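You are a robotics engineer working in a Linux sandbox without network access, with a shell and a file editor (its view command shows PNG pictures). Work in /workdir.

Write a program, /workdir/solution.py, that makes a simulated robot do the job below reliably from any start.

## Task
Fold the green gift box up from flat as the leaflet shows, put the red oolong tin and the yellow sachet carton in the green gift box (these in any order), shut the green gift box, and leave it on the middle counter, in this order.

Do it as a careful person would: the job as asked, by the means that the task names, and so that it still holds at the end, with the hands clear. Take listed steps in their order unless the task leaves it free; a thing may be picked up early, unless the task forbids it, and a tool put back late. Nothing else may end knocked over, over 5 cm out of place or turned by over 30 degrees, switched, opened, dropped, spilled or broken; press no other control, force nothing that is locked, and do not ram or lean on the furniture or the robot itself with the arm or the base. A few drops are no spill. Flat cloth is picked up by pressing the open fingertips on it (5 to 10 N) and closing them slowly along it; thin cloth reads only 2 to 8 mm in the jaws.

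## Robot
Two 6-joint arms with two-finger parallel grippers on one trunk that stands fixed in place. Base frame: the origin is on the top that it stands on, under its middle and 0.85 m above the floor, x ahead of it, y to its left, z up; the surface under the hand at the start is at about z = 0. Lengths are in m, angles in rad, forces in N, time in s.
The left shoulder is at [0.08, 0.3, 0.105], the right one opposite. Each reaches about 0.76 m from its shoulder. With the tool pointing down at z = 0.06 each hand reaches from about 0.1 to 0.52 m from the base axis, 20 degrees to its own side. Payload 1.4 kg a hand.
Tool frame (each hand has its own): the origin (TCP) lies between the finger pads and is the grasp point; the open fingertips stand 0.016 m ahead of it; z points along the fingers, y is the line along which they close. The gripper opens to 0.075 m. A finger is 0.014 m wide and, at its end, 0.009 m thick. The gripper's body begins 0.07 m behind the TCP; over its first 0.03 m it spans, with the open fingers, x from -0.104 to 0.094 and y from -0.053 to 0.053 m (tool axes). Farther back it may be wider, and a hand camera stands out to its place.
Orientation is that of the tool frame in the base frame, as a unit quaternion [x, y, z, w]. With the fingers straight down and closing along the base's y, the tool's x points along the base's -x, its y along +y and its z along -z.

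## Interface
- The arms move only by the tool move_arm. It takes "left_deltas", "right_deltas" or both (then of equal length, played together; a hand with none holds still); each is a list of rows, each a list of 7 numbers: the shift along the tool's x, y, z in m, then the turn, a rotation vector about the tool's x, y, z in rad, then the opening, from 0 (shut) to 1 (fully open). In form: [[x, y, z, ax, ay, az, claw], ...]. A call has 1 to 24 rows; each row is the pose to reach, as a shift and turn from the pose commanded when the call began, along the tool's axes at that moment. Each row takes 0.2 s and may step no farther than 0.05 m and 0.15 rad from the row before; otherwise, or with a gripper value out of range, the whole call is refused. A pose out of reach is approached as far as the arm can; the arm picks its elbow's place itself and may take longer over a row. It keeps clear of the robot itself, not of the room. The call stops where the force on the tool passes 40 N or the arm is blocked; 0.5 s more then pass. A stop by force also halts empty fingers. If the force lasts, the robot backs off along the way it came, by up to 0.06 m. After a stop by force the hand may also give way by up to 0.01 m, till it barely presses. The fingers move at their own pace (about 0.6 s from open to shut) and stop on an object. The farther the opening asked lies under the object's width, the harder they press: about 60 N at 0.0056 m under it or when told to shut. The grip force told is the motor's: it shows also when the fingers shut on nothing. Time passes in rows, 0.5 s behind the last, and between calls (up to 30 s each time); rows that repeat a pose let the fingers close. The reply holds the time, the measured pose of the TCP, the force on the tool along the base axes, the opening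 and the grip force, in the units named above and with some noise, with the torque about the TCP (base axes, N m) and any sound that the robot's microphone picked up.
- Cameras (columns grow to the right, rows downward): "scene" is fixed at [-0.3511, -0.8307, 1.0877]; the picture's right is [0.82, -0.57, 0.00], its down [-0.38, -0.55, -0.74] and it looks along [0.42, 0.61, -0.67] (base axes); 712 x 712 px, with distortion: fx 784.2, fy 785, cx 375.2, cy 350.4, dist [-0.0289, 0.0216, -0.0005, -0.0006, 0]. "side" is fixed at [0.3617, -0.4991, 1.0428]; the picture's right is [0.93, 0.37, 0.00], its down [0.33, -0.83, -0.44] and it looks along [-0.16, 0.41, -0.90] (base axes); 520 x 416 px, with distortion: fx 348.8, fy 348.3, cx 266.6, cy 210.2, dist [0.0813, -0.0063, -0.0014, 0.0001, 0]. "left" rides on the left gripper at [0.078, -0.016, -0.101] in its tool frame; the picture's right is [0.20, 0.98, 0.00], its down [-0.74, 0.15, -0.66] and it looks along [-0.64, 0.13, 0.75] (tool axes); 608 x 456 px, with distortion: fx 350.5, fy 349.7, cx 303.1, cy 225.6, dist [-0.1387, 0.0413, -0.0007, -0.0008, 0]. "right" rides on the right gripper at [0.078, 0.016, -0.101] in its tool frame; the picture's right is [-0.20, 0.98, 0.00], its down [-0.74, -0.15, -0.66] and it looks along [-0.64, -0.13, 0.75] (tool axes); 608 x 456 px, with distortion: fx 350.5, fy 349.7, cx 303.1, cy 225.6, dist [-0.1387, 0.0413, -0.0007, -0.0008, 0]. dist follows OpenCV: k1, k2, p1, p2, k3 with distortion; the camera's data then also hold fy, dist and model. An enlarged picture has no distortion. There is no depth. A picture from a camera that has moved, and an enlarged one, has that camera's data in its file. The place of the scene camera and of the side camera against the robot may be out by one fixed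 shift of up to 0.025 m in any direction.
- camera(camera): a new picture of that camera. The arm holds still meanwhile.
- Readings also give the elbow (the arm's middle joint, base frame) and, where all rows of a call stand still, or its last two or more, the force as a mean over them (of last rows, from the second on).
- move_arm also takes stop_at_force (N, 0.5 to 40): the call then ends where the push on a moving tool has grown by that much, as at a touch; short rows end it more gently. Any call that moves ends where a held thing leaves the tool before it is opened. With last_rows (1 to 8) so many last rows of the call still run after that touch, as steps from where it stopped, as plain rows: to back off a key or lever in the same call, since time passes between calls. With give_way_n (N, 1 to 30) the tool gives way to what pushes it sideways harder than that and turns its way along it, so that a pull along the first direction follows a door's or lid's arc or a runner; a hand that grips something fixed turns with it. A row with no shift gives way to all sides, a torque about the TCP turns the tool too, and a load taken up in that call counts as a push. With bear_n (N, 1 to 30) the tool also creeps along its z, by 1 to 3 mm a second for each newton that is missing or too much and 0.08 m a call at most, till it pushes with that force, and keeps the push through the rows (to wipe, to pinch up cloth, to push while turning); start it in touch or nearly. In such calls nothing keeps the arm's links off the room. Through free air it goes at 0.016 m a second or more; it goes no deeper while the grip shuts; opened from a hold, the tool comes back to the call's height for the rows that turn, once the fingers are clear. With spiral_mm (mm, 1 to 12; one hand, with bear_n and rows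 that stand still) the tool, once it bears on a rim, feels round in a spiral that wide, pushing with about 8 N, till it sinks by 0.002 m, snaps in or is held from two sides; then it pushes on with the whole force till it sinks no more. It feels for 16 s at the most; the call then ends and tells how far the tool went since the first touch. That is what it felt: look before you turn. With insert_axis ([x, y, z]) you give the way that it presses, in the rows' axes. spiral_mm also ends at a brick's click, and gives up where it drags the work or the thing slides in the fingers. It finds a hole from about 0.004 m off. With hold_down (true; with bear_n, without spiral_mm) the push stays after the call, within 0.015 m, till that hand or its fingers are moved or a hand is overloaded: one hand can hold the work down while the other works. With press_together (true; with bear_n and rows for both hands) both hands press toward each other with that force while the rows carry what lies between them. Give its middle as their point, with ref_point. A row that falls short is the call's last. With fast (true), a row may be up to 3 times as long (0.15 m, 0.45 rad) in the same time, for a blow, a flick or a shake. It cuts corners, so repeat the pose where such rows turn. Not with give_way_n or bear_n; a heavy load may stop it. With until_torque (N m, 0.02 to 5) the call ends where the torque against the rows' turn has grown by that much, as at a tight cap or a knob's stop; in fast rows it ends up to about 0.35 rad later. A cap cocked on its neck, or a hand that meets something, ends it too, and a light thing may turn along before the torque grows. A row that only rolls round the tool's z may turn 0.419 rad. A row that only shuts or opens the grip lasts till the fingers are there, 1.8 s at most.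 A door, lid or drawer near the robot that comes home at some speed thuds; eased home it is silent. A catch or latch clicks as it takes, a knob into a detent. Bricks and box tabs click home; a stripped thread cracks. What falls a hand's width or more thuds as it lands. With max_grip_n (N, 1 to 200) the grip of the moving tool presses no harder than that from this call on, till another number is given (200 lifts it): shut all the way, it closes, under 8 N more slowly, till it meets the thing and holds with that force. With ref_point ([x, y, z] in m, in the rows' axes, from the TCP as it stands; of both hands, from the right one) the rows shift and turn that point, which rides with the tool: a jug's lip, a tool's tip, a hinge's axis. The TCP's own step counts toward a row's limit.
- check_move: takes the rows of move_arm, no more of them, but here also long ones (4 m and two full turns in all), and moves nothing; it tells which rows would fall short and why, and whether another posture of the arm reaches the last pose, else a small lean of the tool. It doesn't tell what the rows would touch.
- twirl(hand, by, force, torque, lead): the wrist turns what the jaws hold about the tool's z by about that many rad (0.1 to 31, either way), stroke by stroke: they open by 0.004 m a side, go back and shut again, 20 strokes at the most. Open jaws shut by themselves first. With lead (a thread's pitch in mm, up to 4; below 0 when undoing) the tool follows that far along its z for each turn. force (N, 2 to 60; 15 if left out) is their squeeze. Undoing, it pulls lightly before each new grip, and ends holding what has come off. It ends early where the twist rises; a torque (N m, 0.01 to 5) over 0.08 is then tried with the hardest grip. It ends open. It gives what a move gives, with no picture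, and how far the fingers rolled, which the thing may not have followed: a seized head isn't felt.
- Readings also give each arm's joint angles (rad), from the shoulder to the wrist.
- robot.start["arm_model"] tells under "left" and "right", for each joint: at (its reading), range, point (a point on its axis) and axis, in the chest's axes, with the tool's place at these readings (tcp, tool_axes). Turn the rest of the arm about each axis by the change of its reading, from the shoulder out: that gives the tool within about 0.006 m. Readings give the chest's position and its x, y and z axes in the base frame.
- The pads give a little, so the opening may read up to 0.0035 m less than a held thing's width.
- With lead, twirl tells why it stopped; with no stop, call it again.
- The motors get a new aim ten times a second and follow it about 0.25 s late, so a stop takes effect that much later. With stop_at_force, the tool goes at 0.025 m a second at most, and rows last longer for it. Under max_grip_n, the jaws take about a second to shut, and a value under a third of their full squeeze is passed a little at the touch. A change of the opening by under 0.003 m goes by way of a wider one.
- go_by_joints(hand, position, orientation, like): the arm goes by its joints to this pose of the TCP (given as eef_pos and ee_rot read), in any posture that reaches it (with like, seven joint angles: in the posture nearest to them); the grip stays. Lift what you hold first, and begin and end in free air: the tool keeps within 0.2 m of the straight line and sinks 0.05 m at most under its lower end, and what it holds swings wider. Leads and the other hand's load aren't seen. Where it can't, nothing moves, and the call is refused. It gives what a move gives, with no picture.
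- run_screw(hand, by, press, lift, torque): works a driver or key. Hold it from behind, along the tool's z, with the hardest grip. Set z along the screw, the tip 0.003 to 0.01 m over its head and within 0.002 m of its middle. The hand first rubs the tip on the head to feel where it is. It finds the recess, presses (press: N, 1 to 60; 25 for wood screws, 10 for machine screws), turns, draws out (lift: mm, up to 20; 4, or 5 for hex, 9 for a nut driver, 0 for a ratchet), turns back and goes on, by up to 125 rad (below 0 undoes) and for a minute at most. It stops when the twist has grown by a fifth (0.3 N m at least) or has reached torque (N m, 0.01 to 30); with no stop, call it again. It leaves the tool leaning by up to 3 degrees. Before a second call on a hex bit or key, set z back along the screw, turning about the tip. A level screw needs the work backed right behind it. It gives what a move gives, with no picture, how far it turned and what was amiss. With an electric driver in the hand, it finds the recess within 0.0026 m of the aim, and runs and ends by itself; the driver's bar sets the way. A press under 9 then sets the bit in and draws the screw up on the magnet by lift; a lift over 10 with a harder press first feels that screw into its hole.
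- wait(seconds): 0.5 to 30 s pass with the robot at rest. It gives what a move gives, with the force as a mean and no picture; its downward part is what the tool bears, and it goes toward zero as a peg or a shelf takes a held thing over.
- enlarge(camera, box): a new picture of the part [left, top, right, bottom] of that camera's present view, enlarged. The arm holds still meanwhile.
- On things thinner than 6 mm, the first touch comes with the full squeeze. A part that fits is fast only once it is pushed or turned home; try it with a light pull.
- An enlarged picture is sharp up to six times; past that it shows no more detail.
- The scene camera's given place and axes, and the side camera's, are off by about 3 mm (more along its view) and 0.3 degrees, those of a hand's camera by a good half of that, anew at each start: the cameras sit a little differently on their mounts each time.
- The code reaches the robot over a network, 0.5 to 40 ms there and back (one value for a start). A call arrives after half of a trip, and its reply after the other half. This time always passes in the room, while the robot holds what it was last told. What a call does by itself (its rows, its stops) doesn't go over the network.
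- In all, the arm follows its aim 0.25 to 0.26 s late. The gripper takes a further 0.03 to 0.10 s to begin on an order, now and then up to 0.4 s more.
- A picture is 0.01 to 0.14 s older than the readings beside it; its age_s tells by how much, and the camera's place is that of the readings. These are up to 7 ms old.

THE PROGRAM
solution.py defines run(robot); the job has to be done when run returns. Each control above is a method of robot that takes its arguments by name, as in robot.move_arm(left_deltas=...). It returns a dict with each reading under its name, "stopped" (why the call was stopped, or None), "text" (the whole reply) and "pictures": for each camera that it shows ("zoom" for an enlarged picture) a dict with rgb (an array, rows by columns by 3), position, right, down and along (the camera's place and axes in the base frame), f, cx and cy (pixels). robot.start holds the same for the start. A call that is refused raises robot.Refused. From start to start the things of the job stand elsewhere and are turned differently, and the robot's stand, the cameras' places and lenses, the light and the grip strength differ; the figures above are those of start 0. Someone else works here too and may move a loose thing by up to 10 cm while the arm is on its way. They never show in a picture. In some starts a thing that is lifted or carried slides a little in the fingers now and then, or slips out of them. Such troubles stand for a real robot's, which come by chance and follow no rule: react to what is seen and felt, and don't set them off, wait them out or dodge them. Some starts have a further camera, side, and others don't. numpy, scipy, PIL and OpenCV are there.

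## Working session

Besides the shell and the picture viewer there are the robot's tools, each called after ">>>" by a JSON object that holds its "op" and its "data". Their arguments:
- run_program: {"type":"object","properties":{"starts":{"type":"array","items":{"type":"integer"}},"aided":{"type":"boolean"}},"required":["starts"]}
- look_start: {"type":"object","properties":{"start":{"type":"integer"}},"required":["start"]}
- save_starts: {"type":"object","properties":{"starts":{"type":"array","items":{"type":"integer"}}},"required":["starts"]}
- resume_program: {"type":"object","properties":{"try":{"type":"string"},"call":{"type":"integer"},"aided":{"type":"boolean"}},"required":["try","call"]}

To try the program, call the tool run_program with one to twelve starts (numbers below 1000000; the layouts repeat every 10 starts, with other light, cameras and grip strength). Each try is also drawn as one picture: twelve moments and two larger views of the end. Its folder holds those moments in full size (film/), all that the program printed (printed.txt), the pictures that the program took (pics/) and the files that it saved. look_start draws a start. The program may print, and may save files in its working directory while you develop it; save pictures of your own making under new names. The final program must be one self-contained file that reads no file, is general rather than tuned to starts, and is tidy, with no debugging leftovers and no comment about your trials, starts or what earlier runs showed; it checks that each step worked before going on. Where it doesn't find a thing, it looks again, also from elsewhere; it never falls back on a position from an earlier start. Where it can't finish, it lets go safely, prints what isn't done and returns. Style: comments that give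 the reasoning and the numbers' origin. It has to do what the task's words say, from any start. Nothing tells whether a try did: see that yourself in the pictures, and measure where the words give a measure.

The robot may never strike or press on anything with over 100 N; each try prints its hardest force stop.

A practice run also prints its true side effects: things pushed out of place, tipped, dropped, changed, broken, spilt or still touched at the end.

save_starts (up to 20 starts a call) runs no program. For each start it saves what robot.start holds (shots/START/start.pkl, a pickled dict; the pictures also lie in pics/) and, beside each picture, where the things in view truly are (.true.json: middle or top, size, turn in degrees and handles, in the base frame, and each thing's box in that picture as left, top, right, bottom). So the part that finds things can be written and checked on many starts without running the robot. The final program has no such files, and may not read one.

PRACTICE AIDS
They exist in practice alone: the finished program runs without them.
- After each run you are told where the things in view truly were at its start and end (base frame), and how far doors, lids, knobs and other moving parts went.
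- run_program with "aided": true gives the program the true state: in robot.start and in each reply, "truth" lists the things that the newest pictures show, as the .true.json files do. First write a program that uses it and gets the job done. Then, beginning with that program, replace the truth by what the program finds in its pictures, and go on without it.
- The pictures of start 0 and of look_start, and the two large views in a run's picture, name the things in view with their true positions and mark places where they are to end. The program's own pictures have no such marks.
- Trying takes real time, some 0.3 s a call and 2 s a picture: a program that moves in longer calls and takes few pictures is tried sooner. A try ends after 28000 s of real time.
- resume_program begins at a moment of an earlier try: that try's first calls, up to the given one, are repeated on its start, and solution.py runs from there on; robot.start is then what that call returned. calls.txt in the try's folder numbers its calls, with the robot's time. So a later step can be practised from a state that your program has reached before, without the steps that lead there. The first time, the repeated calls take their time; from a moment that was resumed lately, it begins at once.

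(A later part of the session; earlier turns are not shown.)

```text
truly, at the end (base frame, m): green gift box middle [0.254, -0.019, 0.002], turned -108.0 degrees; red oolong tin middle [0.257, -0.023, 0.029], turned -107.0 degrees; green gift box inside top [0.258, -0.02, 0.003], turned -108.0 degrees; yellow sachet carton middle [0.264, -0.017, 0.012], turned 72.0 degrees; middle counter top [0.23, 0.02, 0.0], turned -90.0 degrees; green gift box right back ear middle [0.257, -0.104, 0.03], turned to 89.5 degrees (shut 90.0, open 0.0); green gift box right wall top middle [0.23, -0.095, 0.063], turned to 90.0 degrees (shut 90.0, open 0.0); green gift box right outer wall middle [0.229, -0.099, 0.032], turned to 89.5 degrees (shut 90.0, open 0.0); green gift box right inner wall middle [0.231, -0.092, 0.033], turned to 89.3 degrees (shut 90.0, open 0.0); green gift box left wall top middle [0.278, 0.058, 0.062], turned to 91.1 degrees (shut 90.0, open 0.0); green gift box right lid wing middle [0.235, -0.084, 0.038], turned to 101.7 degrees (shut 90.0, open 0.0); green gift box left front ear middle [0.25, 0.066, 0.031], turned to 89.4 degrees (shut 90.0, open 0.0); green gift box left outer wall middle [0.279, 0.061, 0.032], turned to 89.5 degrees (shut 90.0, open 0.0); green gift box left inner wall middle [0.277, 0.054, 0.033], turned to 88.2 degrees (shut 90.0, open 0.0); green gift box left back ear middle [0.305, 0.049, 0.03], turned to 89.5 degrees (shut 90.0, open 0.0); green gift box right front ear middle [0.202, -0.087, 0.031], turned to 89.4 degrees (shut 90.0, open 0.0)
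truly, parts that move: green gift box left lid wing turns from 90 (shut) to 0 (open) degrees: 0 at the start, -0.7 to 172 on the way, 101 at the end; green gift box left back ear turns from 90 (shut) to 0 (open) degrees: 0 at the start, -32.3 to 144.5 on the way, 89.5 at the end; green gift box right lid wing turns from 90 (shut) to 0 (open) degrees: 0 at the start, -1.3 to 172 on the way, 101.7 at the end; green gift box left inner wall turns from 90 (shut) to 0 (open) degrees: -0 at the start, -7 to 110.8 on the way, 88.2 at the end; green gift box left wall top turns from 90 (shut) to 0 (open) degrees: -0 at the start, -0 to 99.5 on the way, 91.1 at the end; green gift box tuck flap turns from 90 (shut) to 0 (open) degrees: -0 at the start, -0 to 115.5 on the way, 88.2 at the end; green gift box right back ear turns from 90 (shut) to 0 (open) degrees: 0 at the start, -32.3 to 142.6 on the way, 89.5 at the end; green gift box lid turns from 90 (shut) to 0 (open) degrees: -0 at the start, -2.4 to 91.4 on the way, 91.4 at the end
The box is folded, packed and shut.

start 206: the program ran to its end; ended at 1023 s after 654 calls; force stops 0; side effects: none; picture: runs/098_start206/film.png
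truly, at the start (base frame, m): green gift box middle [0.122, 0.132, 0.002], turned -77.0 degrees; red oolong tin middle [0.328, 0.458, 0.009], turned 105.0 degrees; green gift box inside top [0.126, 0.133, 0.003], turned -77.0 degrees; yellow sachet carton middle [0.387, -0.088, 0.009], turned 106.0 degrees; middle counter top [0.23, 0.12, 0.0], turned -90.0 degrees; green gift box left inner wall middle [0.082, 0.309, 0.002], turned to -0.0 degrees (shut 90.0, open 0.0); green gift box left lid wing middle [0.259, 0.26, 0.002], turned to 0.0 degrees (shut 90.0, open 0.0); green gift box left wall top middle [0.089, 0.277, 0.002], turned to -0.0 degrees (shut 90.0, open 0.0); green gift box left back ear middle [0.178, 0.25, 0.002], turned to 0.0 degrees (shut 90.0, open 0.0); green gift box left outer wall middle [0.097, 0.244, 0.002], turned to -0.0 degrees (shut 90.0, open 0.0); white cutlery holder middle [0.444, -0.588, 0.317], turned -88.0 degrees; green gift box right inner wall middle [0.162, -0.044, 0.002], turned to -0.0 degrees (shut 90.0, open 0.0); green gift box left front ear middle [0.021, 0.215, 0.002], turned to -0.0 degrees (shut 90.0, open 0.0); folded tissue middle [0.117, -0.522, 0.001]; green gift box lid middle [0.28, 0.168, 0.002], turned to -0.0 degrees (shut 90.0, open 0.0); green gift box tuck flap middle [0.355, 0.185, 0.002], turned to -0.0 degrees (shut 90.0, open 0.0)
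truly, at the end (base frame, m): green gift box middle [0.25, -0.018, 0.002], turned -109.0 degrees; red oolong tin middle [0.255, -0.026, 0.029], turned 71.0 degrees; green gift box inside top [0.254, -0.019, 0.003], turned -109.0 degrees; yellow sachet carton middle [0.261, -0.017, 0.012], turned -110.0 degrees; middle counter top [0.23, 0.12, 0.0], turned -90.0 degrees; gift box leaflet middle [0.497, 0.217, 0.133], turned -92.0 degrees; green gift box right back ear middle [0.252, -0.103, 0.03], turned to 89.5 degrees (shut 90.0, open 0.0); green gift box right wall top middle [0.225, -0.094, 0.063], turned to 90.3 degrees (shut 90.0, open 0.0); green gift box left wall top middle [0.276, 0.058, 0.063], turned to 84.2 degrees (shut 90.0, open 0.0); green gift box left front ear middle [0.248, 0.067, 0.031], turned to 89.4 degrees (shut 90.0, open 0.0); green gift box right outer wall middle [0.224, -0.097, 0.032], turned to 89.5 degrees (shut 90.0, open 0.0); green gift box left outer wall middle [0.277, 0.061, 0.032], turned to 89.6 degrees (shut 90.0, open 0.0); green gift box right inner wall middle [0.226, -0.09, 0.033], turned to 89.0 degrees (shut 90.0, open 0.0); green gift box left inner wall middle [0.275, 0.054, 0.034], turned to 95.1 degrees (shut 90.0, open 0.0); green gift box right lid wing middle [0.23, -0.082, 0.038], turned to 101.9 degrees (shut 90.0, open 0.0); green gift box left back ear middle [0.303, 0.049, 0.03], turned to 89.5 degrees (shut 90.0, open 0.0)
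truly, parts that move: green gift box left inner wall turns from 90 (shut) to 0 (open) degrees: -0 at the start, -7.1 to 109.8 on the way, 95.1 at the end; green gift box left lid wing turns from 90 (shut) to 0 (open) degrees: 0 at the start, -1 to 172 on the way, 101.1 at the end; green gift box left wall top turns from 90 (shut) to 0 (open) degrees: -0 at the start, -0 to 99.2 on the way, 84.2 at the end; green gift box left back ear turns from 90 (shut) to 0 (open) degrees: 0 at the start, -37.9 to 141.9 on the way, 89.5 at the end; green gift box left outer wall turns from 90 (shut) to 0 (open) degrees: -0 at the start, -0 to 90.1 on the way, 89.6 at the end; green gift box right inner wall turns from 90 (shut) to 0 (open) degrees: -0 at the start, -10.2 to 109.7 on the way, 89 at the end; green gift box left front ear turns from 90 (shut) to 0 (open) degrees: -0 at the start, -16.3 to 134.8 on the way, 89.4 at the end; green gift box lid turns from 90 (shut) to 0 (open) degrees: -0 at the start, -2.1 to 91.4 on the way, 91.4 at the end
The box is folded, packed and shut.

start 207: the program ran to its end; ended at 1264 s after 856 calls; force stops 9, the hardest at 57 N; side effects: none; picture: runs/098_start207/film.png
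truly, at the start (base frame, m): green gift box middle [0.096, 0.127, 0.002], turned -88.0 degrees; red oolong tin middle [0.297, 0.433, 0.009], turned -178.0 degrees; green gift box inside top [0.1, 0.127, 0.003], turned -88.0 degrees; yellow sachet carton middle [0.194, -0.14, 0.009], turned -164.0 degrees; middle counter top [0.23, 0.12, 0.0], turned -90.0 degrees; green gift box left inner wall middle [0.089, 0.308, 0.002], turned to -0.0 degrees (shut 90.0, open 0.0); green gift box left wall top middle [0.09, 0.275, 0.002], turned to -0.0 degrees (shut 90.0, open 0.0); green gift box left back ear middle [0.172, 0.233, 0.002], turned to 0.0 degrees (shut 90.0, open 0.0); green gift box left lid wing middle [0.255, 0.228, 0.002], turned to 0.0 degrees (shut 90.0, open 0.0); green gift box left outer wall middle [0.091, 0.241, 0.002], turned to -0.0 degrees (shut 90.0, open 0.0); white cutlery holder middle [0.444, -0.588, 0.317], turned -88.0 degrees; green gift box left front ear middle [0.011, 0.226, 0.002], turned to -0.0 degrees (shut 90.0, open 0.0); folded tissue middle [0.117, -0.522, 0.001]; green gift box right lid wing middle [0.263, 0.04, 0.002], turned to 0.0 degrees (shut 90.0, open 0.0); green gift box right inner wall middle [0.104, -0.054, 0.002], turned to -0.0 degrees (shut 90.0, open 0.0); green gift box right back ear middle [0.181, 0.028, 0.002], turned to 0.0 degrees (shut 90.0, open 0.0)
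truly, at the end (base frame, m): green gift box middle [0.245, 0.024, 0.002], turned -83.0 degrees; red oolong tin middle [0.149, 0.112, 0.009], turned 75.0 degrees; green gift box inside top [0.249, 0.024, 0.003], turned -83.0 degrees; yellow sachet carton middle [0.253, 0.03, 0.012], turned -83.0 degrees; middle counter top [0.23, 0.12, 0.0], turned -90.0 degrees; green gift box left lid wing middle [0.292, 0.125, 0.112], turned to 1.0 degrees (shut 90.0, open 0.0); gift box leaflet middle [0.496, 0.193, 0.133], turned -89.0 degrees; green gift box left wall top middle [0.235, 0.103, 0.062], turned to 93.7 degrees (shut 90.0, open 0.0); green gift box left outer wall middle [0.234, 0.107, 0.032], turned to 89.5 degrees (shut 90.0, open 0.0); green gift box left inner wall middle [0.235, 0.1, 0.032], turned to 85.7 degrees (shut 90.0, open 0.0); green gift box left front ear middle [0.205, 0.099, 0.031], turned to 89.4 degrees (shut 90.0, open 0.0); green gift box right lid wing middle [0.317, -0.062, 0.112], turned to 1.2 degrees (shut 90.0, open 0.0); green gift box right wall top middle [0.256, -0.056, 0.062], turned to 93.6 degrees (shut 90.0, open 0.0); green gift box right back ear middle [0.286, -0.052, 0.032], turned to 89.4 degrees (shut 90.0, open 0.0); green gift box right outer wall middle [0.256, -0.059, 0.032], turned to 89.5 degrees (shut 90.0, open 0.0); green gift box lid middle [0.305, 0.032, 0.112], turned to -0.2 degrees (shut 90.0, open 0.0)
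truly, parts that move: green gift box left inner wall turns from 90 (shut) to 0 (open) degrees: -0 at the start, -7.9 to 109.4 on the way, 85.7 at the end; green gift box left wall top turns from 90 (shut) to 0 (open) degrees: -0 at the start, -0 to 99.3 on the way, 93.7 at the end; green gift box left back ear turns from 90 (shut) to 0 (open) degrees: 0 at the start, -37.7 to 141.4 on the way, 89.4 at the end; green gift box left lid wing turns from 90 (shut) to 0 (open) degrees: 0 at the start, -0.9 to 4.2 on the way, 1 at the end; green gift box left outer wall turns from 90 (shut) to 0 (open) degrees: -0 at the start, -0 to 90.4 on the way, 89.5 at the end; green gift box left front ear turns from 90 (shut) to 0 (open) degrees: -0 at the start, -11.9 to 136.3 on the way, 89.4 at the end; green gift box right lid wing turns from 90 (shut) to 0 (open) degrees: 0 at the start, -1.5 to 1.7 on the way, 1.2 at the end; green gift box right inner wall turns from 90 (shut) to 0 (open) degrees: -0 at the start, -9.7 to 109.4 on the way, 85.7 at the end
Starting afresh after pack: stopped in row 21 (left hand): the held thing left the tool; the commanded pose is now the measured one
Starting afresh after pack: stopped in row 3 (left hand): the force on the tool passed its limit at 52 N (the readings are from after the stop); the commanded pose is now the measured one
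Starting afresh after pack: stopped in row 3 (left hand): the force on the tool passed its limit at 53 N (the readings are from after the stop); the commanded pose is now the measured one
Starting afresh after pack: stopped in row 3 (left hand): the force on the tool passed its limit at 50 N (the readings are from after the stop); the commanded pose is now the measured one
Starting afresh after pack: stopped in row 3 (left hand): the force on the tool passed its limit at 52 N (the readings are from after the stop); the commanded pose is now the measured one
Starting afresh after pack: stopped in row 3 (left hand): the force on the tool passed its limit at 52 N (the readings are from after the stop); the commanded pose is now the measured one
Starting afresh after pack: stopped in row 3 (left hand): the force on the tool passed its limit at 57 N (the readings are from after the stop); the commanded pose is now the measured one
Starting afresh after pack: stopped in row 3 (left hand): the force on the tool passed its limit at 51 N (the readings are from after the stop); the commanded pose is now the measured one
Starting afresh after pack: stopped in row 3 (left hand): the force on the tool passed its limit at 50 N (the readings are from after the stop); the commanded pose is now the measured one
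Starting afresh after pack: stopped in row 3 (left hand): the force on the tool passed its limit at 48 N (the readings are from after the stop); the commanded pose is now the measured one
Giving up: there is no way on from the step pack
Not done: the tin is not in the box; the lid is not shut

start 208: the program ran to its end; ended at 974 s after 610 calls; force stops 0; side effects: none; picture: runs/098_start208/film.png
truly, at the start (base frame, m): green gift box middle [0.064, 0.15, 0.002], turned -80.0 degrees; red oolong tin middle [0.26, 0.398, 0.009], turned 19.0 degrees; green gift box inside top [0.068, 0.15, 0.003], turned -80.0 degrees; yellow sachet carton middle [0.242, -0.176, 0.009], turned 88.0 degrees; middle counter top [0.18, 0.07, 0.0], turned -90.0 degrees; green gift box left lid wing middle [0.208, 0.27, 0.002], turned to 0.0 degrees (shut 90.0, open 0.0); green gift box tuck flap middle [0.3, 0.19, 0.002], turned to -0.0 degrees (shut 90.0, open 0.0); green gift box lid middle [0.224, 0.177, 0.002], turned to -0.0 degrees (shut 90.0, open 0.0); green gift box left back ear middle [0.126, 0.264, 0.002], turned to 0.0 degrees (shut 90.0, open 0.0); gift box leaflet middle [0.451, 0.119, 0.133], turned -91.0 degrees; green gift box back wall middle [0.145, 0.163, 0.002], turned to -0.0 degrees (shut 90.0, open 0.0); green gift box right lid wing middle [0.24, 0.084, 0.002], turned to 0.0 degrees (shut 90.0, open 0.0); green gift box left outer wall middle [0.045, 0.262, 0.002], turned to -0.0 degrees (shut 90.0, open 0.0); green gift box left wall top middle [0.039, 0.295, 0.002], turned to -0.0 degrees (shut 90.0, open 0.0); green gift box left inner wall middle [0.034, 0.328, 0.002], turned to -0.0 degrees (shut 90.0, open 0.0);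 green gift box right back ear middle [0.161, 0.062, 0.002], turned to 0.0 degrees (shut 90.0, open 0.0)
truly, at the end (base frame, m): green gift box middle [0.24, -0.02, 0.002], turned -108.0 degrees; red oolong tin middle [0.247, -0.031, 0.029], turned -109.0 degrees; green gift box inside top [0.244, -0.022, 0.003], turned -108.0 degrees; yellow sachet carton middle [0.252, -0.018, 0.012], turned 71.0 degrees; middle counter top [0.18, 0.07, 0.0], turned -90.0 degrees; gift box leaflet middle [0.451, 0.119, 0.133], turned -91.0 degrees; green gift box right back ear middle [0.242, -0.105, 0.03], turned to 89.5 degrees (shut 90.0, open 0.0); green gift box right wall top middle [0.216, -0.097, 0.063], turned to 89.9 degrees (shut 90.0, open 0.0); green gift box left wall top middle [0.264, 0.056, 0.063], turned to 86.5 degrees (shut 90.0, open 0.0); green gift box left front ear middle [0.236, 0.065, 0.031], turned to 89.4 degrees (shut 90.0, open 0.0); green gift box left outer wall middle [0.265, 0.059, 0.032], turned to 89.6 degrees (shut 90.0, open 0.0); green gift box right outer wall middle [0.214, -0.1, 0.032], turned to 89.5 degrees (shut 90.0, open 0.0); green gift box right inner wall middle [0.217, -0.093, 0.033], turned to 89.4 degrees (shut 90.0, open 0.0); green gift box left inner wall middle [0.263, 0.052, 0.033], turned to 92.8 degrees (shut 90.0, open 0.0); green gift box right lid wing middle [0.221, -0.085, 0.038], turned to 101.7 degrees (shut 90.0, open 0.0); green gift box left back ear middle [0.291, 0.047, 0.03], turned to 89.5 degrees (shut 90.0, open 0.0)
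truly, parts that move: green gift box left lid wing turns from 90 (shut) to 0 (open) degrees: 0 at the start, -0.8 to 172 on the way, 101.1 at the end; green gift box tuck flap turns from 90 (shut) to 0 (open) degrees: -0 at the start, -0 to 115.5 on the way, 88.2 at the end; green gift box lid turns from 90 (shut) to 0 (open) degrees: -0 at the start, -1.6 to 91.4 on the way, 91.4 at the end; green gift box left back ear turns from 90 (shut) to 0 (open) degrees: 0 at the start, -24.4 to 143.8 on the way, 89.5 at the end; green gift box back wall turns from 90 (shut) to 0 (open) degrees: -0 at the start, -0.1 to 146.8 on the way, 91.3 at the end; green gift box right lid wing turns from 90 (shut) to 0 (open) degrees: 0 at the start, -1.5 to 172 on the way, 101.7 at the end; green gift box left outer wall turns from 90 (shut) to 0 (open) degrees: -0 at the start, -0.8 to 89.9 on the way, 89.6 at the end; green gift box left wall top turns from 90 (shut) to 0 (open) degrees: -0 at the start, -0 to 98.1 on the way, 86.5 at the end
The box is folded, packed and shut.

start 209: the program ran to its end; ended at 994 s after 630 calls; force stops 0; side effects: none; picture: runs/098_start209/film.png
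truly, at the start (base frame, m): green gift box middle [0.133, 0.069, 0.002], turned -102.0 degrees; red oolong tin middle [0.289, 0.321, 0.009], turned 114.0 degrees; green gift box inside top [0.137, 0.068, 0.003], turned -102.0 degrees; yellow sachet carton middle [0.372, -0.156, 0.009], turned 23.0 degrees; middle counter top [0.23, 0.02, 0.0], turned -90.0 degrees; gift box leaflet middle [0.504, 0.117, 0.133], turned -90.0 degrees; green gift box left lid wing middle [0.311, 0.128, 0.002], turned to 0.0 degrees (shut 90.0, open 0.0); green gift box left back ear middle [0.233, 0.153, 0.002], turned to 0.0 degrees (shut 90.0, open 0.0); green gift box left inner wall middle [0.17, 0.246, 0.002], turned to -0.0 degrees (shut 90.0, open 0.0); green gift box left wall top middle [0.163, 0.213, 0.002], turned to -0.0 degrees (shut 90.0, open 0.0); green gift box left outer wall middle [0.156, 0.18, 0.002], turned to -0.0 degrees (shut 90.0, open 0.0); green gift box right lid wing middle [0.273, -0.057, 0.002], turned to 0.0 degrees (shut 90.0, open 0.0); green gift box tuck flap middle [0.367, 0.02, 0.002], turned to -0.0 degrees (shut 90.0, open 0.0); green gift box lid middle [0.292, 0.035, 0.002], turned to -0.0 degrees (shut 90.0, open 0.0); green gift box back wall middle [0.213, 0.052, 0.002], turned to -0.0 degrees (shut 90.0, open 0.0); green gift box right back ear middle [0.191, -0.048, 0.002], turned to 0.0 degrees (shut 90.0, open 0.0)
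truly, at the end (base frame, m): green gift box middle [0.241, -0.021, 0.002], turned -109.0 degrees; red oolong tin middle [0.246, -0.026, 0.029], turned 71.0 degrees; green gift box inside top [0.245, -0.022, 0.003], turned -109.0 degrees; yellow sachet carton middle [0.251, -0.019, 0.012], turned 70.0 degrees; middle counter top [0.23, 0.02, 0.0], turned -90.0 degrees; green gift box right back ear middle [0.241, -0.106, 0.03], turned to 89.5 degrees (shut 90.0, open 0.0); green gift box right wall top middle [0.215, -0.097, 0.063], turned to 89.4 degrees (shut 90.0, open 0.0); green gift box right outer wall middle [0.214, -0.1, 0.032], turned to 89.5 degrees (shut 90.0, open 0.0); green gift box left wall top middle [0.267, 0.055, 0.063], turned to 85.7 degrees (shut 90.0, open 0.0); green gift box left front ear middle [0.239, 0.064, 0.031], turned to 89.4 degrees (shut 90.0, open 0.0); green gift box right inner wall middle [0.216, -0.093, 0.033], turned to 90.0 degrees (shut 90.0, open 0.0); green gift box left outer wall middle [0.268, 0.058, 0.032], turned to 89.6 degrees (shut 90.0, open 0.0); green gift box right lid wing middle [0.22, -0.085, 0.038], turned to 101.5 degrees (shut 90.0, open 0.0); green gift box left inner wall middle [0.266, 0.051, 0.033], turned to 93.6 degrees (shut 90.0, open 0.0); gift box leaflet middle [0.504, 0.117, 0.133], turned -90.0 degrees; green gift box left back ear middle [0.294, 0.045, 0.03], turned to 89.5 degrees (shut 90.0, open 0.0)
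truly, parts that move: green gift box left lid wing turns from 90 (shut) to 0 (open) degrees: 0 at the start, -0.6 to 172 on the way, 101.3 at the end; green gift box left back ear turns from 90 (shut) to 0 (open) degrees: 0 at the start, -28.8 to 143.7 on the way, 89.5 at the end; green gift box left inner wall turns from 90 (shut) to 0 (open) degrees: -0 at the start, -7.1 to 107.9 on the way, 93.6 at the end; green gift box left wall top turns from 90 (shut) to 0 (open) degrees: -0 at the start, -0 to 98.7 on the way, 85.7 at the end; green gift box left outer wall turns from 90 (shut) to 0 (open) degrees: -0 at the start, -0.9 to 90.1 on the way, 89.6 at the end; green gift box right lid wing turns from 90 (shut) to 0 (open) degrees: 0 at the start, -1.4 to 172 on the way, 101.5 at the end; green gift box tuck flap turns from 90 (shut) to 0 (open) degrees: -0 at the start, -0 to 115.5 on the way, 88.2 at the end; green gift box lid turns from 90 (shut) to 0 (open) degrees: -0 at the start, -2.1 to 91.4 on the way, 91.4 at the end
The box is folded, packed and shut.
```

```bash
cd /workdir; ls runs/098_start207 runs/098_start207/film | head -40; ls runs/098_start207/pics | wc -l; sed -n '440,560p' runs/098_start207/calls.txt | cut -c1-200
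```

```text
runs/098_start207:
calls.txt
film
film.png
pics
printed.txt
solution.py

runs/098_start207/film:
00_0s.png
01_43s.png
02_96s.png
03_140s.png
04_203s.png
05_294s.png
06_459s.png
07_638s.png
08_793s.png
09_901s.png
10_1112s.png
11_1264s.png
768
440 694.9 s enlarge
441 700.2 s move_arm
442 700.2 s camera
443 700.2 s enlarge
444 700.4 s enlarge
445 701.4 s move_arm
446 702.7 s move_arm
447 704.2 s move_arm
448 708.0 s move_arm
449 710.1 s move_arm
450 714.3 s move_arm
451 719.8 s wait
452 721.5 s move_arm
453 724.0 s move_arm
454 725.8 s move_arm
455 725.8 s camera
456 725.9 s enlarge
457 726.0 s enlarge
458 729.8 s move_arm
459 729.8 s camera
460 729.9 s enlarge
461 730.0 s enlarge
462 731.0 s move_arm
463 735.8 s move_arm
464 737.9 s move_arm
465 743.0 s move_arm
466 744.7 s move_arm
467 746.6 s move_arm
468 748.5 s move_arm
469 749.7 s move_arm
470 751.6 s move_arm
471 752.9 s move_arm
472 754.6 s move_arm
473 756.6 s move_arm
474 756.6 s camera
475 756.7 s enlarge
476 756.8 s enlarge
477 759.3 s move_arm
478 759.3 s camera
479 759.4 s enlarge
480 759.5 s enlarge
481 762.4 s move_arm
482 762.5 s camera
483 762.5 s enlarge
484 762.6 s enlarge
485 767.3 s move_arm
486 767.3 s enlarge
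487 767.4 s enlarge
488 767.7 s enlarge
489 767.8 s enlarge
490 769.8 s move_arm
491 769.8 s camera
492 769.9 s enlarge
493 770.0 s enlarge
494 771.7 s move_arm
495 773.8 s move_arm
496 776.3 s move_arm
497 777.9 s move_arm
498 783.2 s move_arm
499 783.3 s camera
500 783.3 s enlarge
501 783.4 s enlarge
502 784.5 s move_arm
503 788.4 s move_arm
504 790.0 s move_arm
505 792.7 s move_arm
506 792.9 s camera
507 792.9 s enlarge
508 793.0 s enlarge
509 793.4 s enlarge
510 793.5 s enlarge
511 800.3 s move_arm
512 801.4 s move_arm
513 801.5 s enlarge
514 801.6 s enlarge
515 801.9 s enlarge
516 802.0 s enlarge
517 803.8 s move_arm
518 803.8 s camera
519 803.9 s enlarge
520 804.0 s enlarge
521 805.8 s move_arm
522 807.9 s move_arm
523 810.4 s move_arm
524 812.0 s move_arm
525 818.0 s move_arm
526 819.5 s wait
527 820.4 s move_arm
528 822.0 s move_arm
529 822.7 s move_arm
530 824.6 s move_arm
531 830.7 s move_arm
532 831.4 s go_by_joints
533 832.4 s move_arm
534 833.1 s go_by_joints
535 836.3 s move_arm
536 839.4 s move_arm
537 839.4 s camera
538 839.5 s camera
539 839.6 s enlarge
540 839.7 s enlarge
541 843.3 s move_arm
542 846.3 s move_arm
543 846.3 s enlarge
544 846.5 s enlarge
545 850.8 s move_arm
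546 850.8 s camera
547 850.9 s enlarge
548 851.0 s enlarge
549 851.3 s enlarge
550 851.4 s enlarge
551 855.4 s move_arm
552 855.4 s camera
553 855.5 s camera
554 862.0 s move_arm
555 864.1 s move_arm
556 864.2 s camera
557 864.2 s enlarge
558 864.3 s enlarge
559 866.1 s move_arm
560 867.4 s move_arm
```

View /workdir/runs/098_start207/film.png

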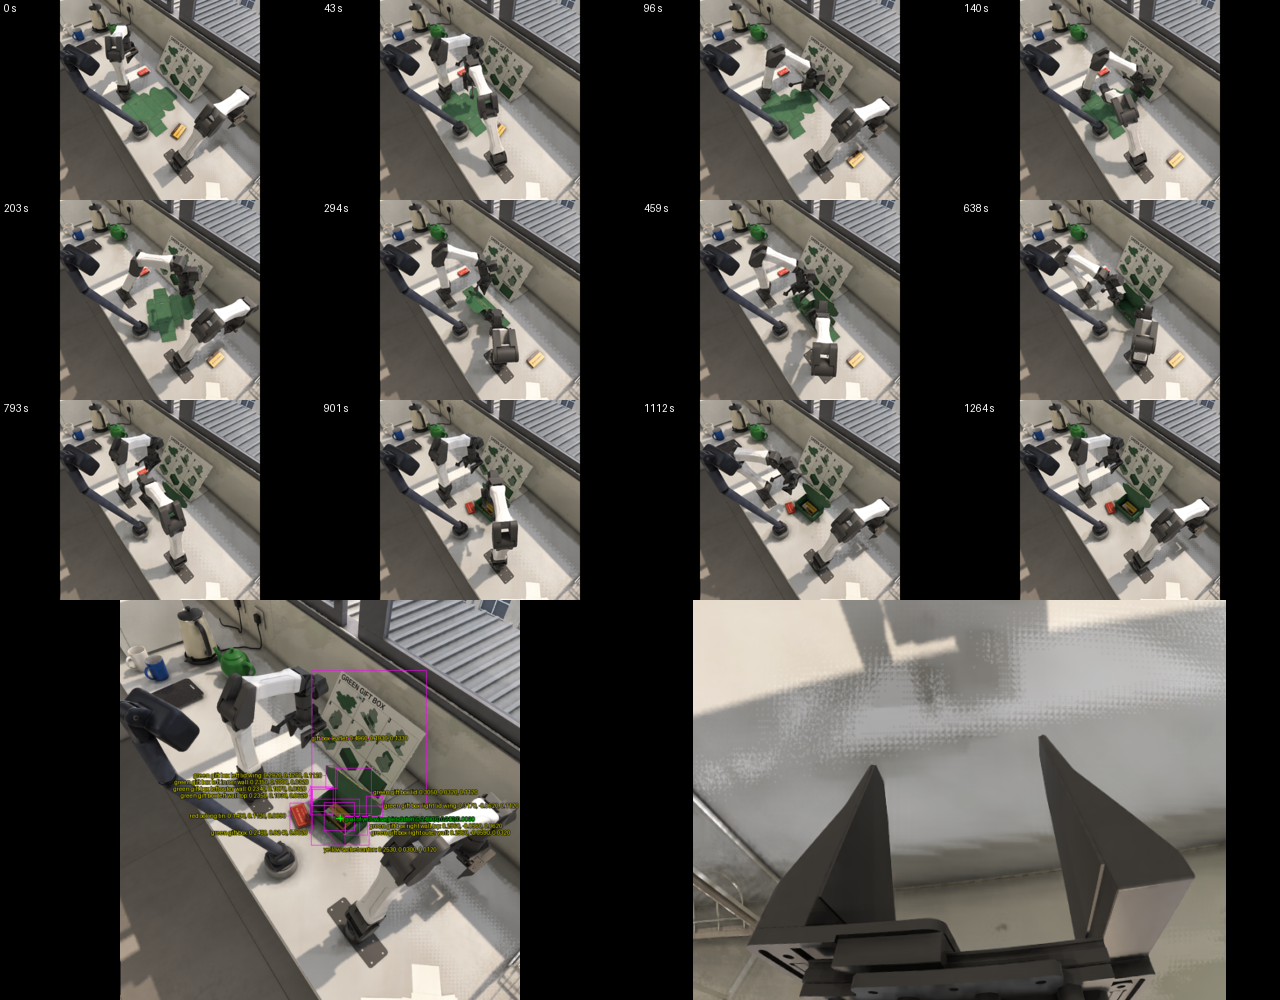

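```bash
cd /workdir; grep -n "    def " src/e_bench.py src/f_job.py | cut -c1-120; sed -n '/def locate/,$p' src/e_bench.py
```

```text
src/e_bench.py:35:    def __init__(self, robot):
src/e_bench.py:40:    def box(self):
src/e_bench.py:43:    def before_leaflet(self, distance, most):
src/e_bench.py:47:    def follow(self, hand, *ways, box=None, **options):
src/e_bench.py:53:    def parking(self, hand):
src/e_bench.py:58:    def park(self, *hands):
src/e_bench.py:66:    def viewpoints(self, hand, target, room=18):
src/e_bench.py:81:    def sight(self, hand, T, points, poses, others):
src/e_bench.py:94:    def face(self, hand, target, points, worth=lambda rays: rays.any(1).sum(), used=(), room=18):
src/e_bench.py:108:    def way_is_free(self, hand, T):
src/e_bench.py:115:    def look(self, hands=(), ranges=(), earlier=()):
src/e_bench.py:129:    def inspect(self, hand, outcomes):
src/e_bench.py:139:            def worth(rays):    # a panel's turn shows best in rays along it
src/e_bench.py:148:    def approach(self, hand, T, standoff, opening):
src/e_bench.py:158:    def get_bearings(self):
src/e_bench.py:199:    def note_item(self, name, T):
src/e_bench.py:204:    def locate(self, name, hand=None):
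src/e_bench.py:223:    def holds(self, hand, where):
src/e_bench.py:226:    def pin(self, hand, point, force, *orientations):
src/e_bench.py:238:    def pinch(self, hand, T, where, standoff=35, opening=28):
src/e_bench.py:245:    def shut_on_card(self, hand, T, where, **options):
src/e_bench.py:251:    def hold_front(self, hand, to, force=9):
src/e_bench.py:256:        def grip(angle):
src/e_bench.py:270:    def release(self):
src/e_bench.py:275:    def withdraw(self, hand, opening, distance):
src/f_job.py:16:    def __init__(self, robot):
src/f_job.py:23:    def tuck_is_free(self):
src/f_job.py:30:    def plan_pull(self, notch, away):
src/f_job.py:52:    def hook(self, point, stroke):
src/f_job.py:66:    def pull_back(self):
src/f_job.py:95:    def lift_edge(self, hand, crease, along, orientation, angle, holder, force, later=None):
src/f_job.py:101:        def edge(bent):
src/f_job.py:106:        def touch(bent, off=0, above=0):
src/f_job.py:111:        def push(bent):
src/f_job.py:130:    def held_by(self, hand, point, force, *orientations):
src/f_job.py:132:        def holder(waiting):
src/f_job.py:139:    def lift_tuck(self):
src/f_job.py:147:    def pinch_tuck(self):
src/f_job.py:162:    def front_place(self):
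src/f_job.py:168:    def slide(self, hand, T, to):
src/f_job.py:172:    def raise_lid(self):
src/f_job.py:183:        def raised(angle, pull):
src/f_job.py:201:    def slide_by_tuck(self):
src/f_job.py:208:    def lift_front(self):
src/f_job.py:209:        def orientation(bent):    # leaning aside keeps the wrist off the raised lid
src/f_job.py:219:    def fold_back(self):
src/f_job.py:239:        def press(angle):
src/f_job.py:256:    def side_place(self, side):
src/f_job.py:259:    def break_top(self, side):
src/f_job.py:272:    def fold_ear(self, side, wall):
src/f_job.py:281:        def push(angle, force=0):
src/f_job.py:294:    def astride_side(side, point, tilt, forward, opening):
src/f_job.py:298:    def raise_side(self, side):
src/f_job.py:304:        def end(top):
src/f_job.py:311:        def touch(top, off=0, force=0):
src/f_job.py:316:        def held(outer):
src/f_job.py:337:    def set_back_upright(self, side):
src/f_job.py:342:        def push(back):
src/f_job.py:351:    def make_room(self, side):
src/f_job.py:357:    def roll_side(self, side):
src/f_job.py:364:        def sweep(angles, tilt, forward, u, opening, force):
src/f_job.py:369:        def astride(tilt, opening, depth, outer=90):
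src/f_job.py:407:    def judge_side(self, side):
src/f_job.py:421:    def press_ridge(self, side):
src/f_job.py:428:        def on_ridge(outer, top, inwards, down):
src/f_job.py:443:    def press_wall(self, side, T, down, inwards):
src/f_job.py:449:    def seat_tab(self, side):
src/f_job.py:465:    def in_the_way(self, name):
src/f_job.py:470:    def pick(self, name):
src/f_job.py:477:        def grips(T):
src/f_job.py:481:        def ease(option):
src/f_job.py:504:    def in_jaws(self, hand, name):
src/f_job.py:507:    def check_grip(self, hand, name):
src/f_job.py:511:    def unhand(self, hand):
src/f_job.py:515:    def put_down(self, hand, tilt=12):
src/f_job.py:527:    def set_aside(self, name):
src/f_job.py:535:    def count_in(self, name, hand):
src/f_job.py:548:    def pack(self, name):
src/f_job.py:569:    def fold_wing(self, side):
src/f_job.py:576:        def sweep(angle, back, lid, reach, force):
src/f_job.py:582:        def squeeze(ahead, opening):
src/f_job.py:601:    def shut_lid(self):
src/f_job.py:618:        def astride(lid, tuck, reach, lean, clear, ahead, down):
src/f_job.py:647:    def tuck_sticks_up(self):
src/f_job.py:654:    def on_lid(lid, force):
src/f_job.py:660:    def press_home(self):
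src/f_job.py:680:    def press_lid(self):
src/f_job.py:687:    def is_shut(self):
src/f_job.py:690:    def next_step(self):
src/f_job.py:739:    def let_go(self):
src/f_job.py:754:    def park_if_possible(self):
src/f_job.py:759:    def recover(self):
src/f_job.py:773:    def missing(self):
src/f_job.py:779:    def work(self):
    def locate(self, name, hand=None):
        """Looks for an item where it was, then over the whole counter, and then with the hands' cameras too."""
        close, T = [self.view(hand)] if hand else [], self.world.items.get(name)
        if T is not None:
            T = self.world.find_item(close + [self.view(source, T[None, :3, 3], 170) for source in self.fixed], name)
        if T is None:
            T = self.world.find_item(close + [self.view(source) for source in self.fixed], name)
        for x, y in grid((260, 130), (-200, 200, -400, 400)):
            if T is None:
                searcher, spots = HAND_AT[np.sign(y)], grid((-60, 0, 60), (-60, 0, 60), [10]) + [x, y, 0]
                self.face(searcher, np.array([x, y, 0]), spots)
                T = self.world.find_item([self.view(source) for source in (searcher, *self.fixed)], name)
        self.note_item(name, T)
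        if T is None:
            raise Trouble(f'the {name} is not to be seen')
        return T

    # Holding. The card is too light to stay put while a crease is bent.

    def holds(self, hand, where):
        return self.holder == (hand, where)

    def pin(self, hand, point, force, *orientations):
        """Presses the shut fingertips on a panel that lies flat, in the first orientation that has room."""
        if self.holds(hand, point):
            return
        self.release()
        T = max((standing([*point, CARD], R) for R in orientations),
                key=lambda T: self.ease(hand, self.box() @ T, 0, force=-force * Z))
        self.approach(hand, T, 14 * Z, 0)
        self.holder = hand, point
        T = self.box() @ T
        self.move(hand, way(up(self.feel({hand: T})[hand]) @ T, force=-force * Z))

    def pinch(self, hand, T, where, standoff=35, opening=28):
        """Slides the open jaws over a panel and shuts them. T is in the box's frame."""
        self.release()
        self.approach(hand, T, -standoff * T[:3, 2], opening)
        self.follow(hand, T, step=10)
        self.shut_on_card(hand, T, where)

    def shut_on_card(self, hand, T, where, **options):
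        self.holder = hand, where
        self.follow(hand, way(T, 0), rest=4, **options)
        if not .7 < self.width(hand) < 7:    # the pads give, so 3 mm of card read less
            raise Trouble(f'the jaws missed the {where}')

    def hold_front(self, hand, to, force=9):
        """Pinches the front wall from one side, sets it upright, slides the box to a place and presses it down."""
        side = SIGN[hand]
        along = 34 if 'outer' + LETTER[side] in self.world.locked else 48    # clear of a finished side wall

        def grip(angle):
            return about(HINGE['front'][0], HINGE['front'][1] * (angle - 90)) @ at(
                [-HALF_DEPTH, side * along, 39], aimed(270, 38, 90, side))

        if not self.holds(hand, 'front wall'):
            self.release()
            self.park(OTHER[hand])
            self.pinch(hand, grip(self.world.angles['front']), 'front wall')
        elif gap(self.box(), to)[0] < 25:
            return
        self.follow(hand, way(grip(89), force=-2 * Z), way(force=-force * Z), box=to, step=12, twist=2.3, rest=1)
        self.world.expect(to, {'front': 89})
        self.look()

    def release(self):
        if self.holder:
            (hand, where), self.holder = self.holder, None
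            self.withdraw(hand, *((28, 45) if isinstance(where, str) else (0, 22)))

    def withdraw(self, hand, opening, distance):
        """Ends any push, opens the jaws and draws the fingers back along their length, as far as the arm can."""
        T = self.tool(hand)
        while distance > 5 and self.posture(hand, T @ up(-distance))[1] < .03:
            distance -= 5
        self.move(hand, way(T, force=NIL), way(opening=opening), *[way()] * (2 * (opening > 0)), T @ up(-distance), step=12)
```

```bash
cd /workdir; sed -n 462,568p src/f_job.py; sed -n 777,830p src/f_job.py; sed -n '560,640p' runs/098_start207/calls.txt | grep -v enlarge | tr '\n' ';'; ls runs/098_start207/pics | awk -F_ '$1>=530 && $1<620' | grep png | tr '\n' ' '
```

```text
    # The items.

    def in_the_way(self, name):
        """Whether it lies where the blank is slid about: within 285 mm of the middle between the arms."""
        T = self.world.items.get(name)
        return T is None or np.min(abs(apply(T, grid((-.5, .5), (-.5, .5), [0]) * ITEMS[name])[:, 1])) < 285

    def pick(self, name):
        """Grips an item across its width. Gives the hand, its tilt, and how far off the middle it grips (towards its camera)."""
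        self.release()
        T = self.locate(name)
        hand = 'left' if T[1, 3] > 0 else 'right'
        self.park(OTHER[hand])

        def grips(T):
            return [(at([*T[:2, 3], 7] + off * heading(camera), aimed(camera + 180, tilt, camera)), tilt, off)
                    for tilt, camera, off in grid((12, 0, 24), bearing(T[:3, 0]) + np.array([0, 180]), (0, -18, 18))]

        def ease(option):
            return self.ease(hand, option[0], OPEN) - abs(option[1] - 12) / 4 - abs(option[2]) / 3

        for _ in range(4):
            G = max(grips(T), key=ease)[0]    # from 25 mm towards the camera, the whole item is in the picture
            self.travel(hand, max((up(55) @ G @ pose(shift * X) for shift in (25, 0)),
                                  key=lambda above: min(self.ease(hand, above, OPEN), 10)), OPEN)
            before, T = T, self.locate(name, hand)
            G, tilt, off = max(grips(T), key=lambda option: ease(option) - gap(option[0], self.tool(hand))[1])
            if norm((T - before)[:2, 3]) < 15 and gap(G, self.tool(hand))[1] < 20:
                break
        else:
            raise Trouble(f'the {name} does not keep still')
        self.move(hand, up(35) @ G, step=10, rest=1)
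        self.move(hand, G, stop_at_force=22)
        self.move(hand, way(G, 0), rest=9, max_grip_n=20)    # at this gentle grip the jaws shut by 16 mm a second
        self.check_grip(hand, name)
        self.note_item(name, None)
        self.arms[hand].load = name
        self.move(hand, up(45) @ G, step=10)
        self.check_grip(hand, name)
        return hand, tilt, off

    def in_jaws(self, hand, name):
        return abs(self.width(hand) - ITEMS[name][1]) < 6

    def check_grip(self, hand, name):
        if not self.in_jaws(hand, name):
            raise Trouble(f'the {name} is not in the jaws')

    def unhand(self, hand):
        self.arms[hand].load = None
        self.move(hand, way(opening=min(self.width(hand) + 8, OPEN)), rest=4, max_grip_n=200)

    def put_down(self, hand, tilt=12):
        """Lays what the hand holds on the counter, outside the arm's foot and clear of the blank."""
        name, side = self.arms[hand].load, SIGN[hand]
        G = max((at([x, y * side, 7.5], aimed(yaw, tilt, 180 + yaw, side))
                 for y, x, yaw in grid((400, 440), (260, 300), (30, 0, 60))), key=lambda G: self.ease(hand, G, OPEN))
        self.travel(hand, up(35) @ G)
        self.move(hand, G, step=6, rest=1)
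        self.unhand(hand)
        self.move(hand, way(up(60) @ G, OPEN), step=12)
        self.note_item(name, pose([*G[:2, 3], ITEMS[name][2] / 2], turn(Z, bearing(G[:3, 0]))))
        self.locate(name, hand)

    def set_aside(self, name):
        if name not in self.world.items:
            self.locate(name)
        if self.in_the_way(name):
            hand, tilt, _ = self.pick(name)
            self.put_down(hand, tilt)
            self.park(hand)

    def count_in(self, name, hand):
        """Looks into the box, and counts the item as packed if it lies between the walls."""
        height = CARD + sum(ITEMS[other][2] for other in self.packed)
        spots = apply(self.box(), grid((-20, 0, 20), (-40, -20, 0, 20, 40), [height + 17]))
        self.face(hand, spots.mean(0), spots)
        views = self.look([hand])
        T = self.world.find_item(views + [self.view(source, spots, 90) for source in self.fixed], name, spots.mean(0), height)
        if T is not None and np.all(abs(apply(inv(self.box()), T[:3, 3])[:2]) < (HALF_DEPTH - 12, HALF_WIDTH - 25)):
            self.packed.append(name)
            self.note_item(name, None)
        self.park(hand)
        return name in self.packed

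    def pack(self, name):
        """The open jaws would not fit in the box, so the item is let go 25 mm over its place, under the
        overhang of the tuck. It comes in from the front, with the hand leant back."""
        self.release()
        self.park(*HANDS)
        self.look()
        if self.tries['pack', name] > 1 and self.count_in(name, 'right'):    # it may have slipped out over the box
            return
        hand, tilt, off = self.pick(name)
        side = SIGN[hand]
        G = at([7, (off - 4) * side, 35], turn(Y, -14) @ aimed(270, tilt, 90, side))
        over, outside = pose([-22, 0, 55]) @ G, pose([-82, 0, 65]) @ G
        self.approach(hand, outside, NIL, None)
        self.check_grip(hand, name)
        self.follow(hand, over, G, rest=1)
        self.unhand(hand)
        self.follow(hand, over, outside, step=12)
        self.count_in(name, hand)

    # Pictures 6 and 7: the wings, and the lid with its tuck.

        return [lack for lack, fine in checks.items() if not fine]

    def work(self):
        """Does step after step, each a few times at most."""
        while step := self.next_step():
            method, *arguments = step
            label = method.__name__, *arguments
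            self.tries[label] += 1
            if self.tries[label] > 10:
                raise Trouble(f'there is no way on from the step {method.__name__}')
            try:
                method(*arguments)
                if self.world.agreement < POOR_FIT:
                    raise Trouble('the box does not look as it should')
            except Trouble as trouble:
                print(f'Starting afresh after {method.__name__}: {trouble}')
                self.recover()
        self.release()
        self.park(*HANDS)


def run(robot):
    job = Job(robot)
    try:
        job.get_bearings()
        job.work()
    except Trouble as trouble:
        print('Giving up:', trouble)
        job.let_go()
    print('Not done: ' + '; '.join(job.missing()) if job.missing() else 'The box is folded, packed and shut.')
560 867.4 s move_arm;561 868.9 s wait;562 869.7 s move_arm;563 871.6 s move_arm;564 872.3 s move_arm;565 874.2 s move_arm;566 880.3 s move_arm;567 881.0 s go_by_joints;568 881.8 s move_arm;569 882.5 s go_by_joints;570 886.0 s move_arm;571 889.1 s move_arm;572 889.1 s camera;573 889.2 s camera;576 893.1 s move_arm;577 896.1 s move_arm;580 900.2 s move_arm;581 900.2 s camera;586 904.3 s move_arm;589 910.4 s move_arm;590 910.4 s camera;593 912.5 s move_arm;594 913.8 s move_arm;595 915.3 s wait;596 916.0 s move_arm;597 918.0 s move_arm;598 918.7 s move_arm;599 920.6 s move_arm;600 926.0 s move_arm;601 926.7 s go_by_joints;602 927.6 s move_arm;603 928.4 s go_by_joints;604 931.4 s move_arm;605 934.4 s move_arm;606 934.4 s camera;607 934.4 s camera;610 938.0 s move_arm;611 941.1 s move_arm;614 945.2 s move_arm;615 945.2 s camera;620 949.4 s move_arm;623 955.8 s move_arm;624 955.8 s camera;627 957.8 s move_arm;628 959.1 s move_arm;629 960.6 s wait;630 961.4 s move_arm;631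 963.3 s move_arm;632 964.0 s move_arm;633 966.0 s move_arm;634 972.0 s move_arm;635 972.7 s go_by_joints;636 973.6 s move_arm;637 974.4 s go_by_joints;638 977.3 s move_arm;639 980.2 s move_arm;640 980.2 s camera;530_right.png 531_zoom.png 532_zoom.png 534_zoom.png 535_zoom.png 536_zoom.png 537_zoom.png 539_right.png 540_zoom.png 541_zoom.png 547_right.png 548_zoom.png 549_zoom.png 555_right.png 556_zoom.png 557_zoom.png 558_zoom.png 559_zoom.png 562_zoom.png 563_zoom.png 564_zoom.png 565_zoom.png 567_left.png 568_zoom.png 569_zoom.png 587_left.png 588_right.png 589_zoom.png 590_zoom.png 593_zoom.png 594_zoom.png 596_right.png 597_zoom.png 598_zoom.png 599_zoom.png 600_zoom.png 602_scene.png 603_side.png 606_left.png 607_zoom.png 608_zoom.png 
```

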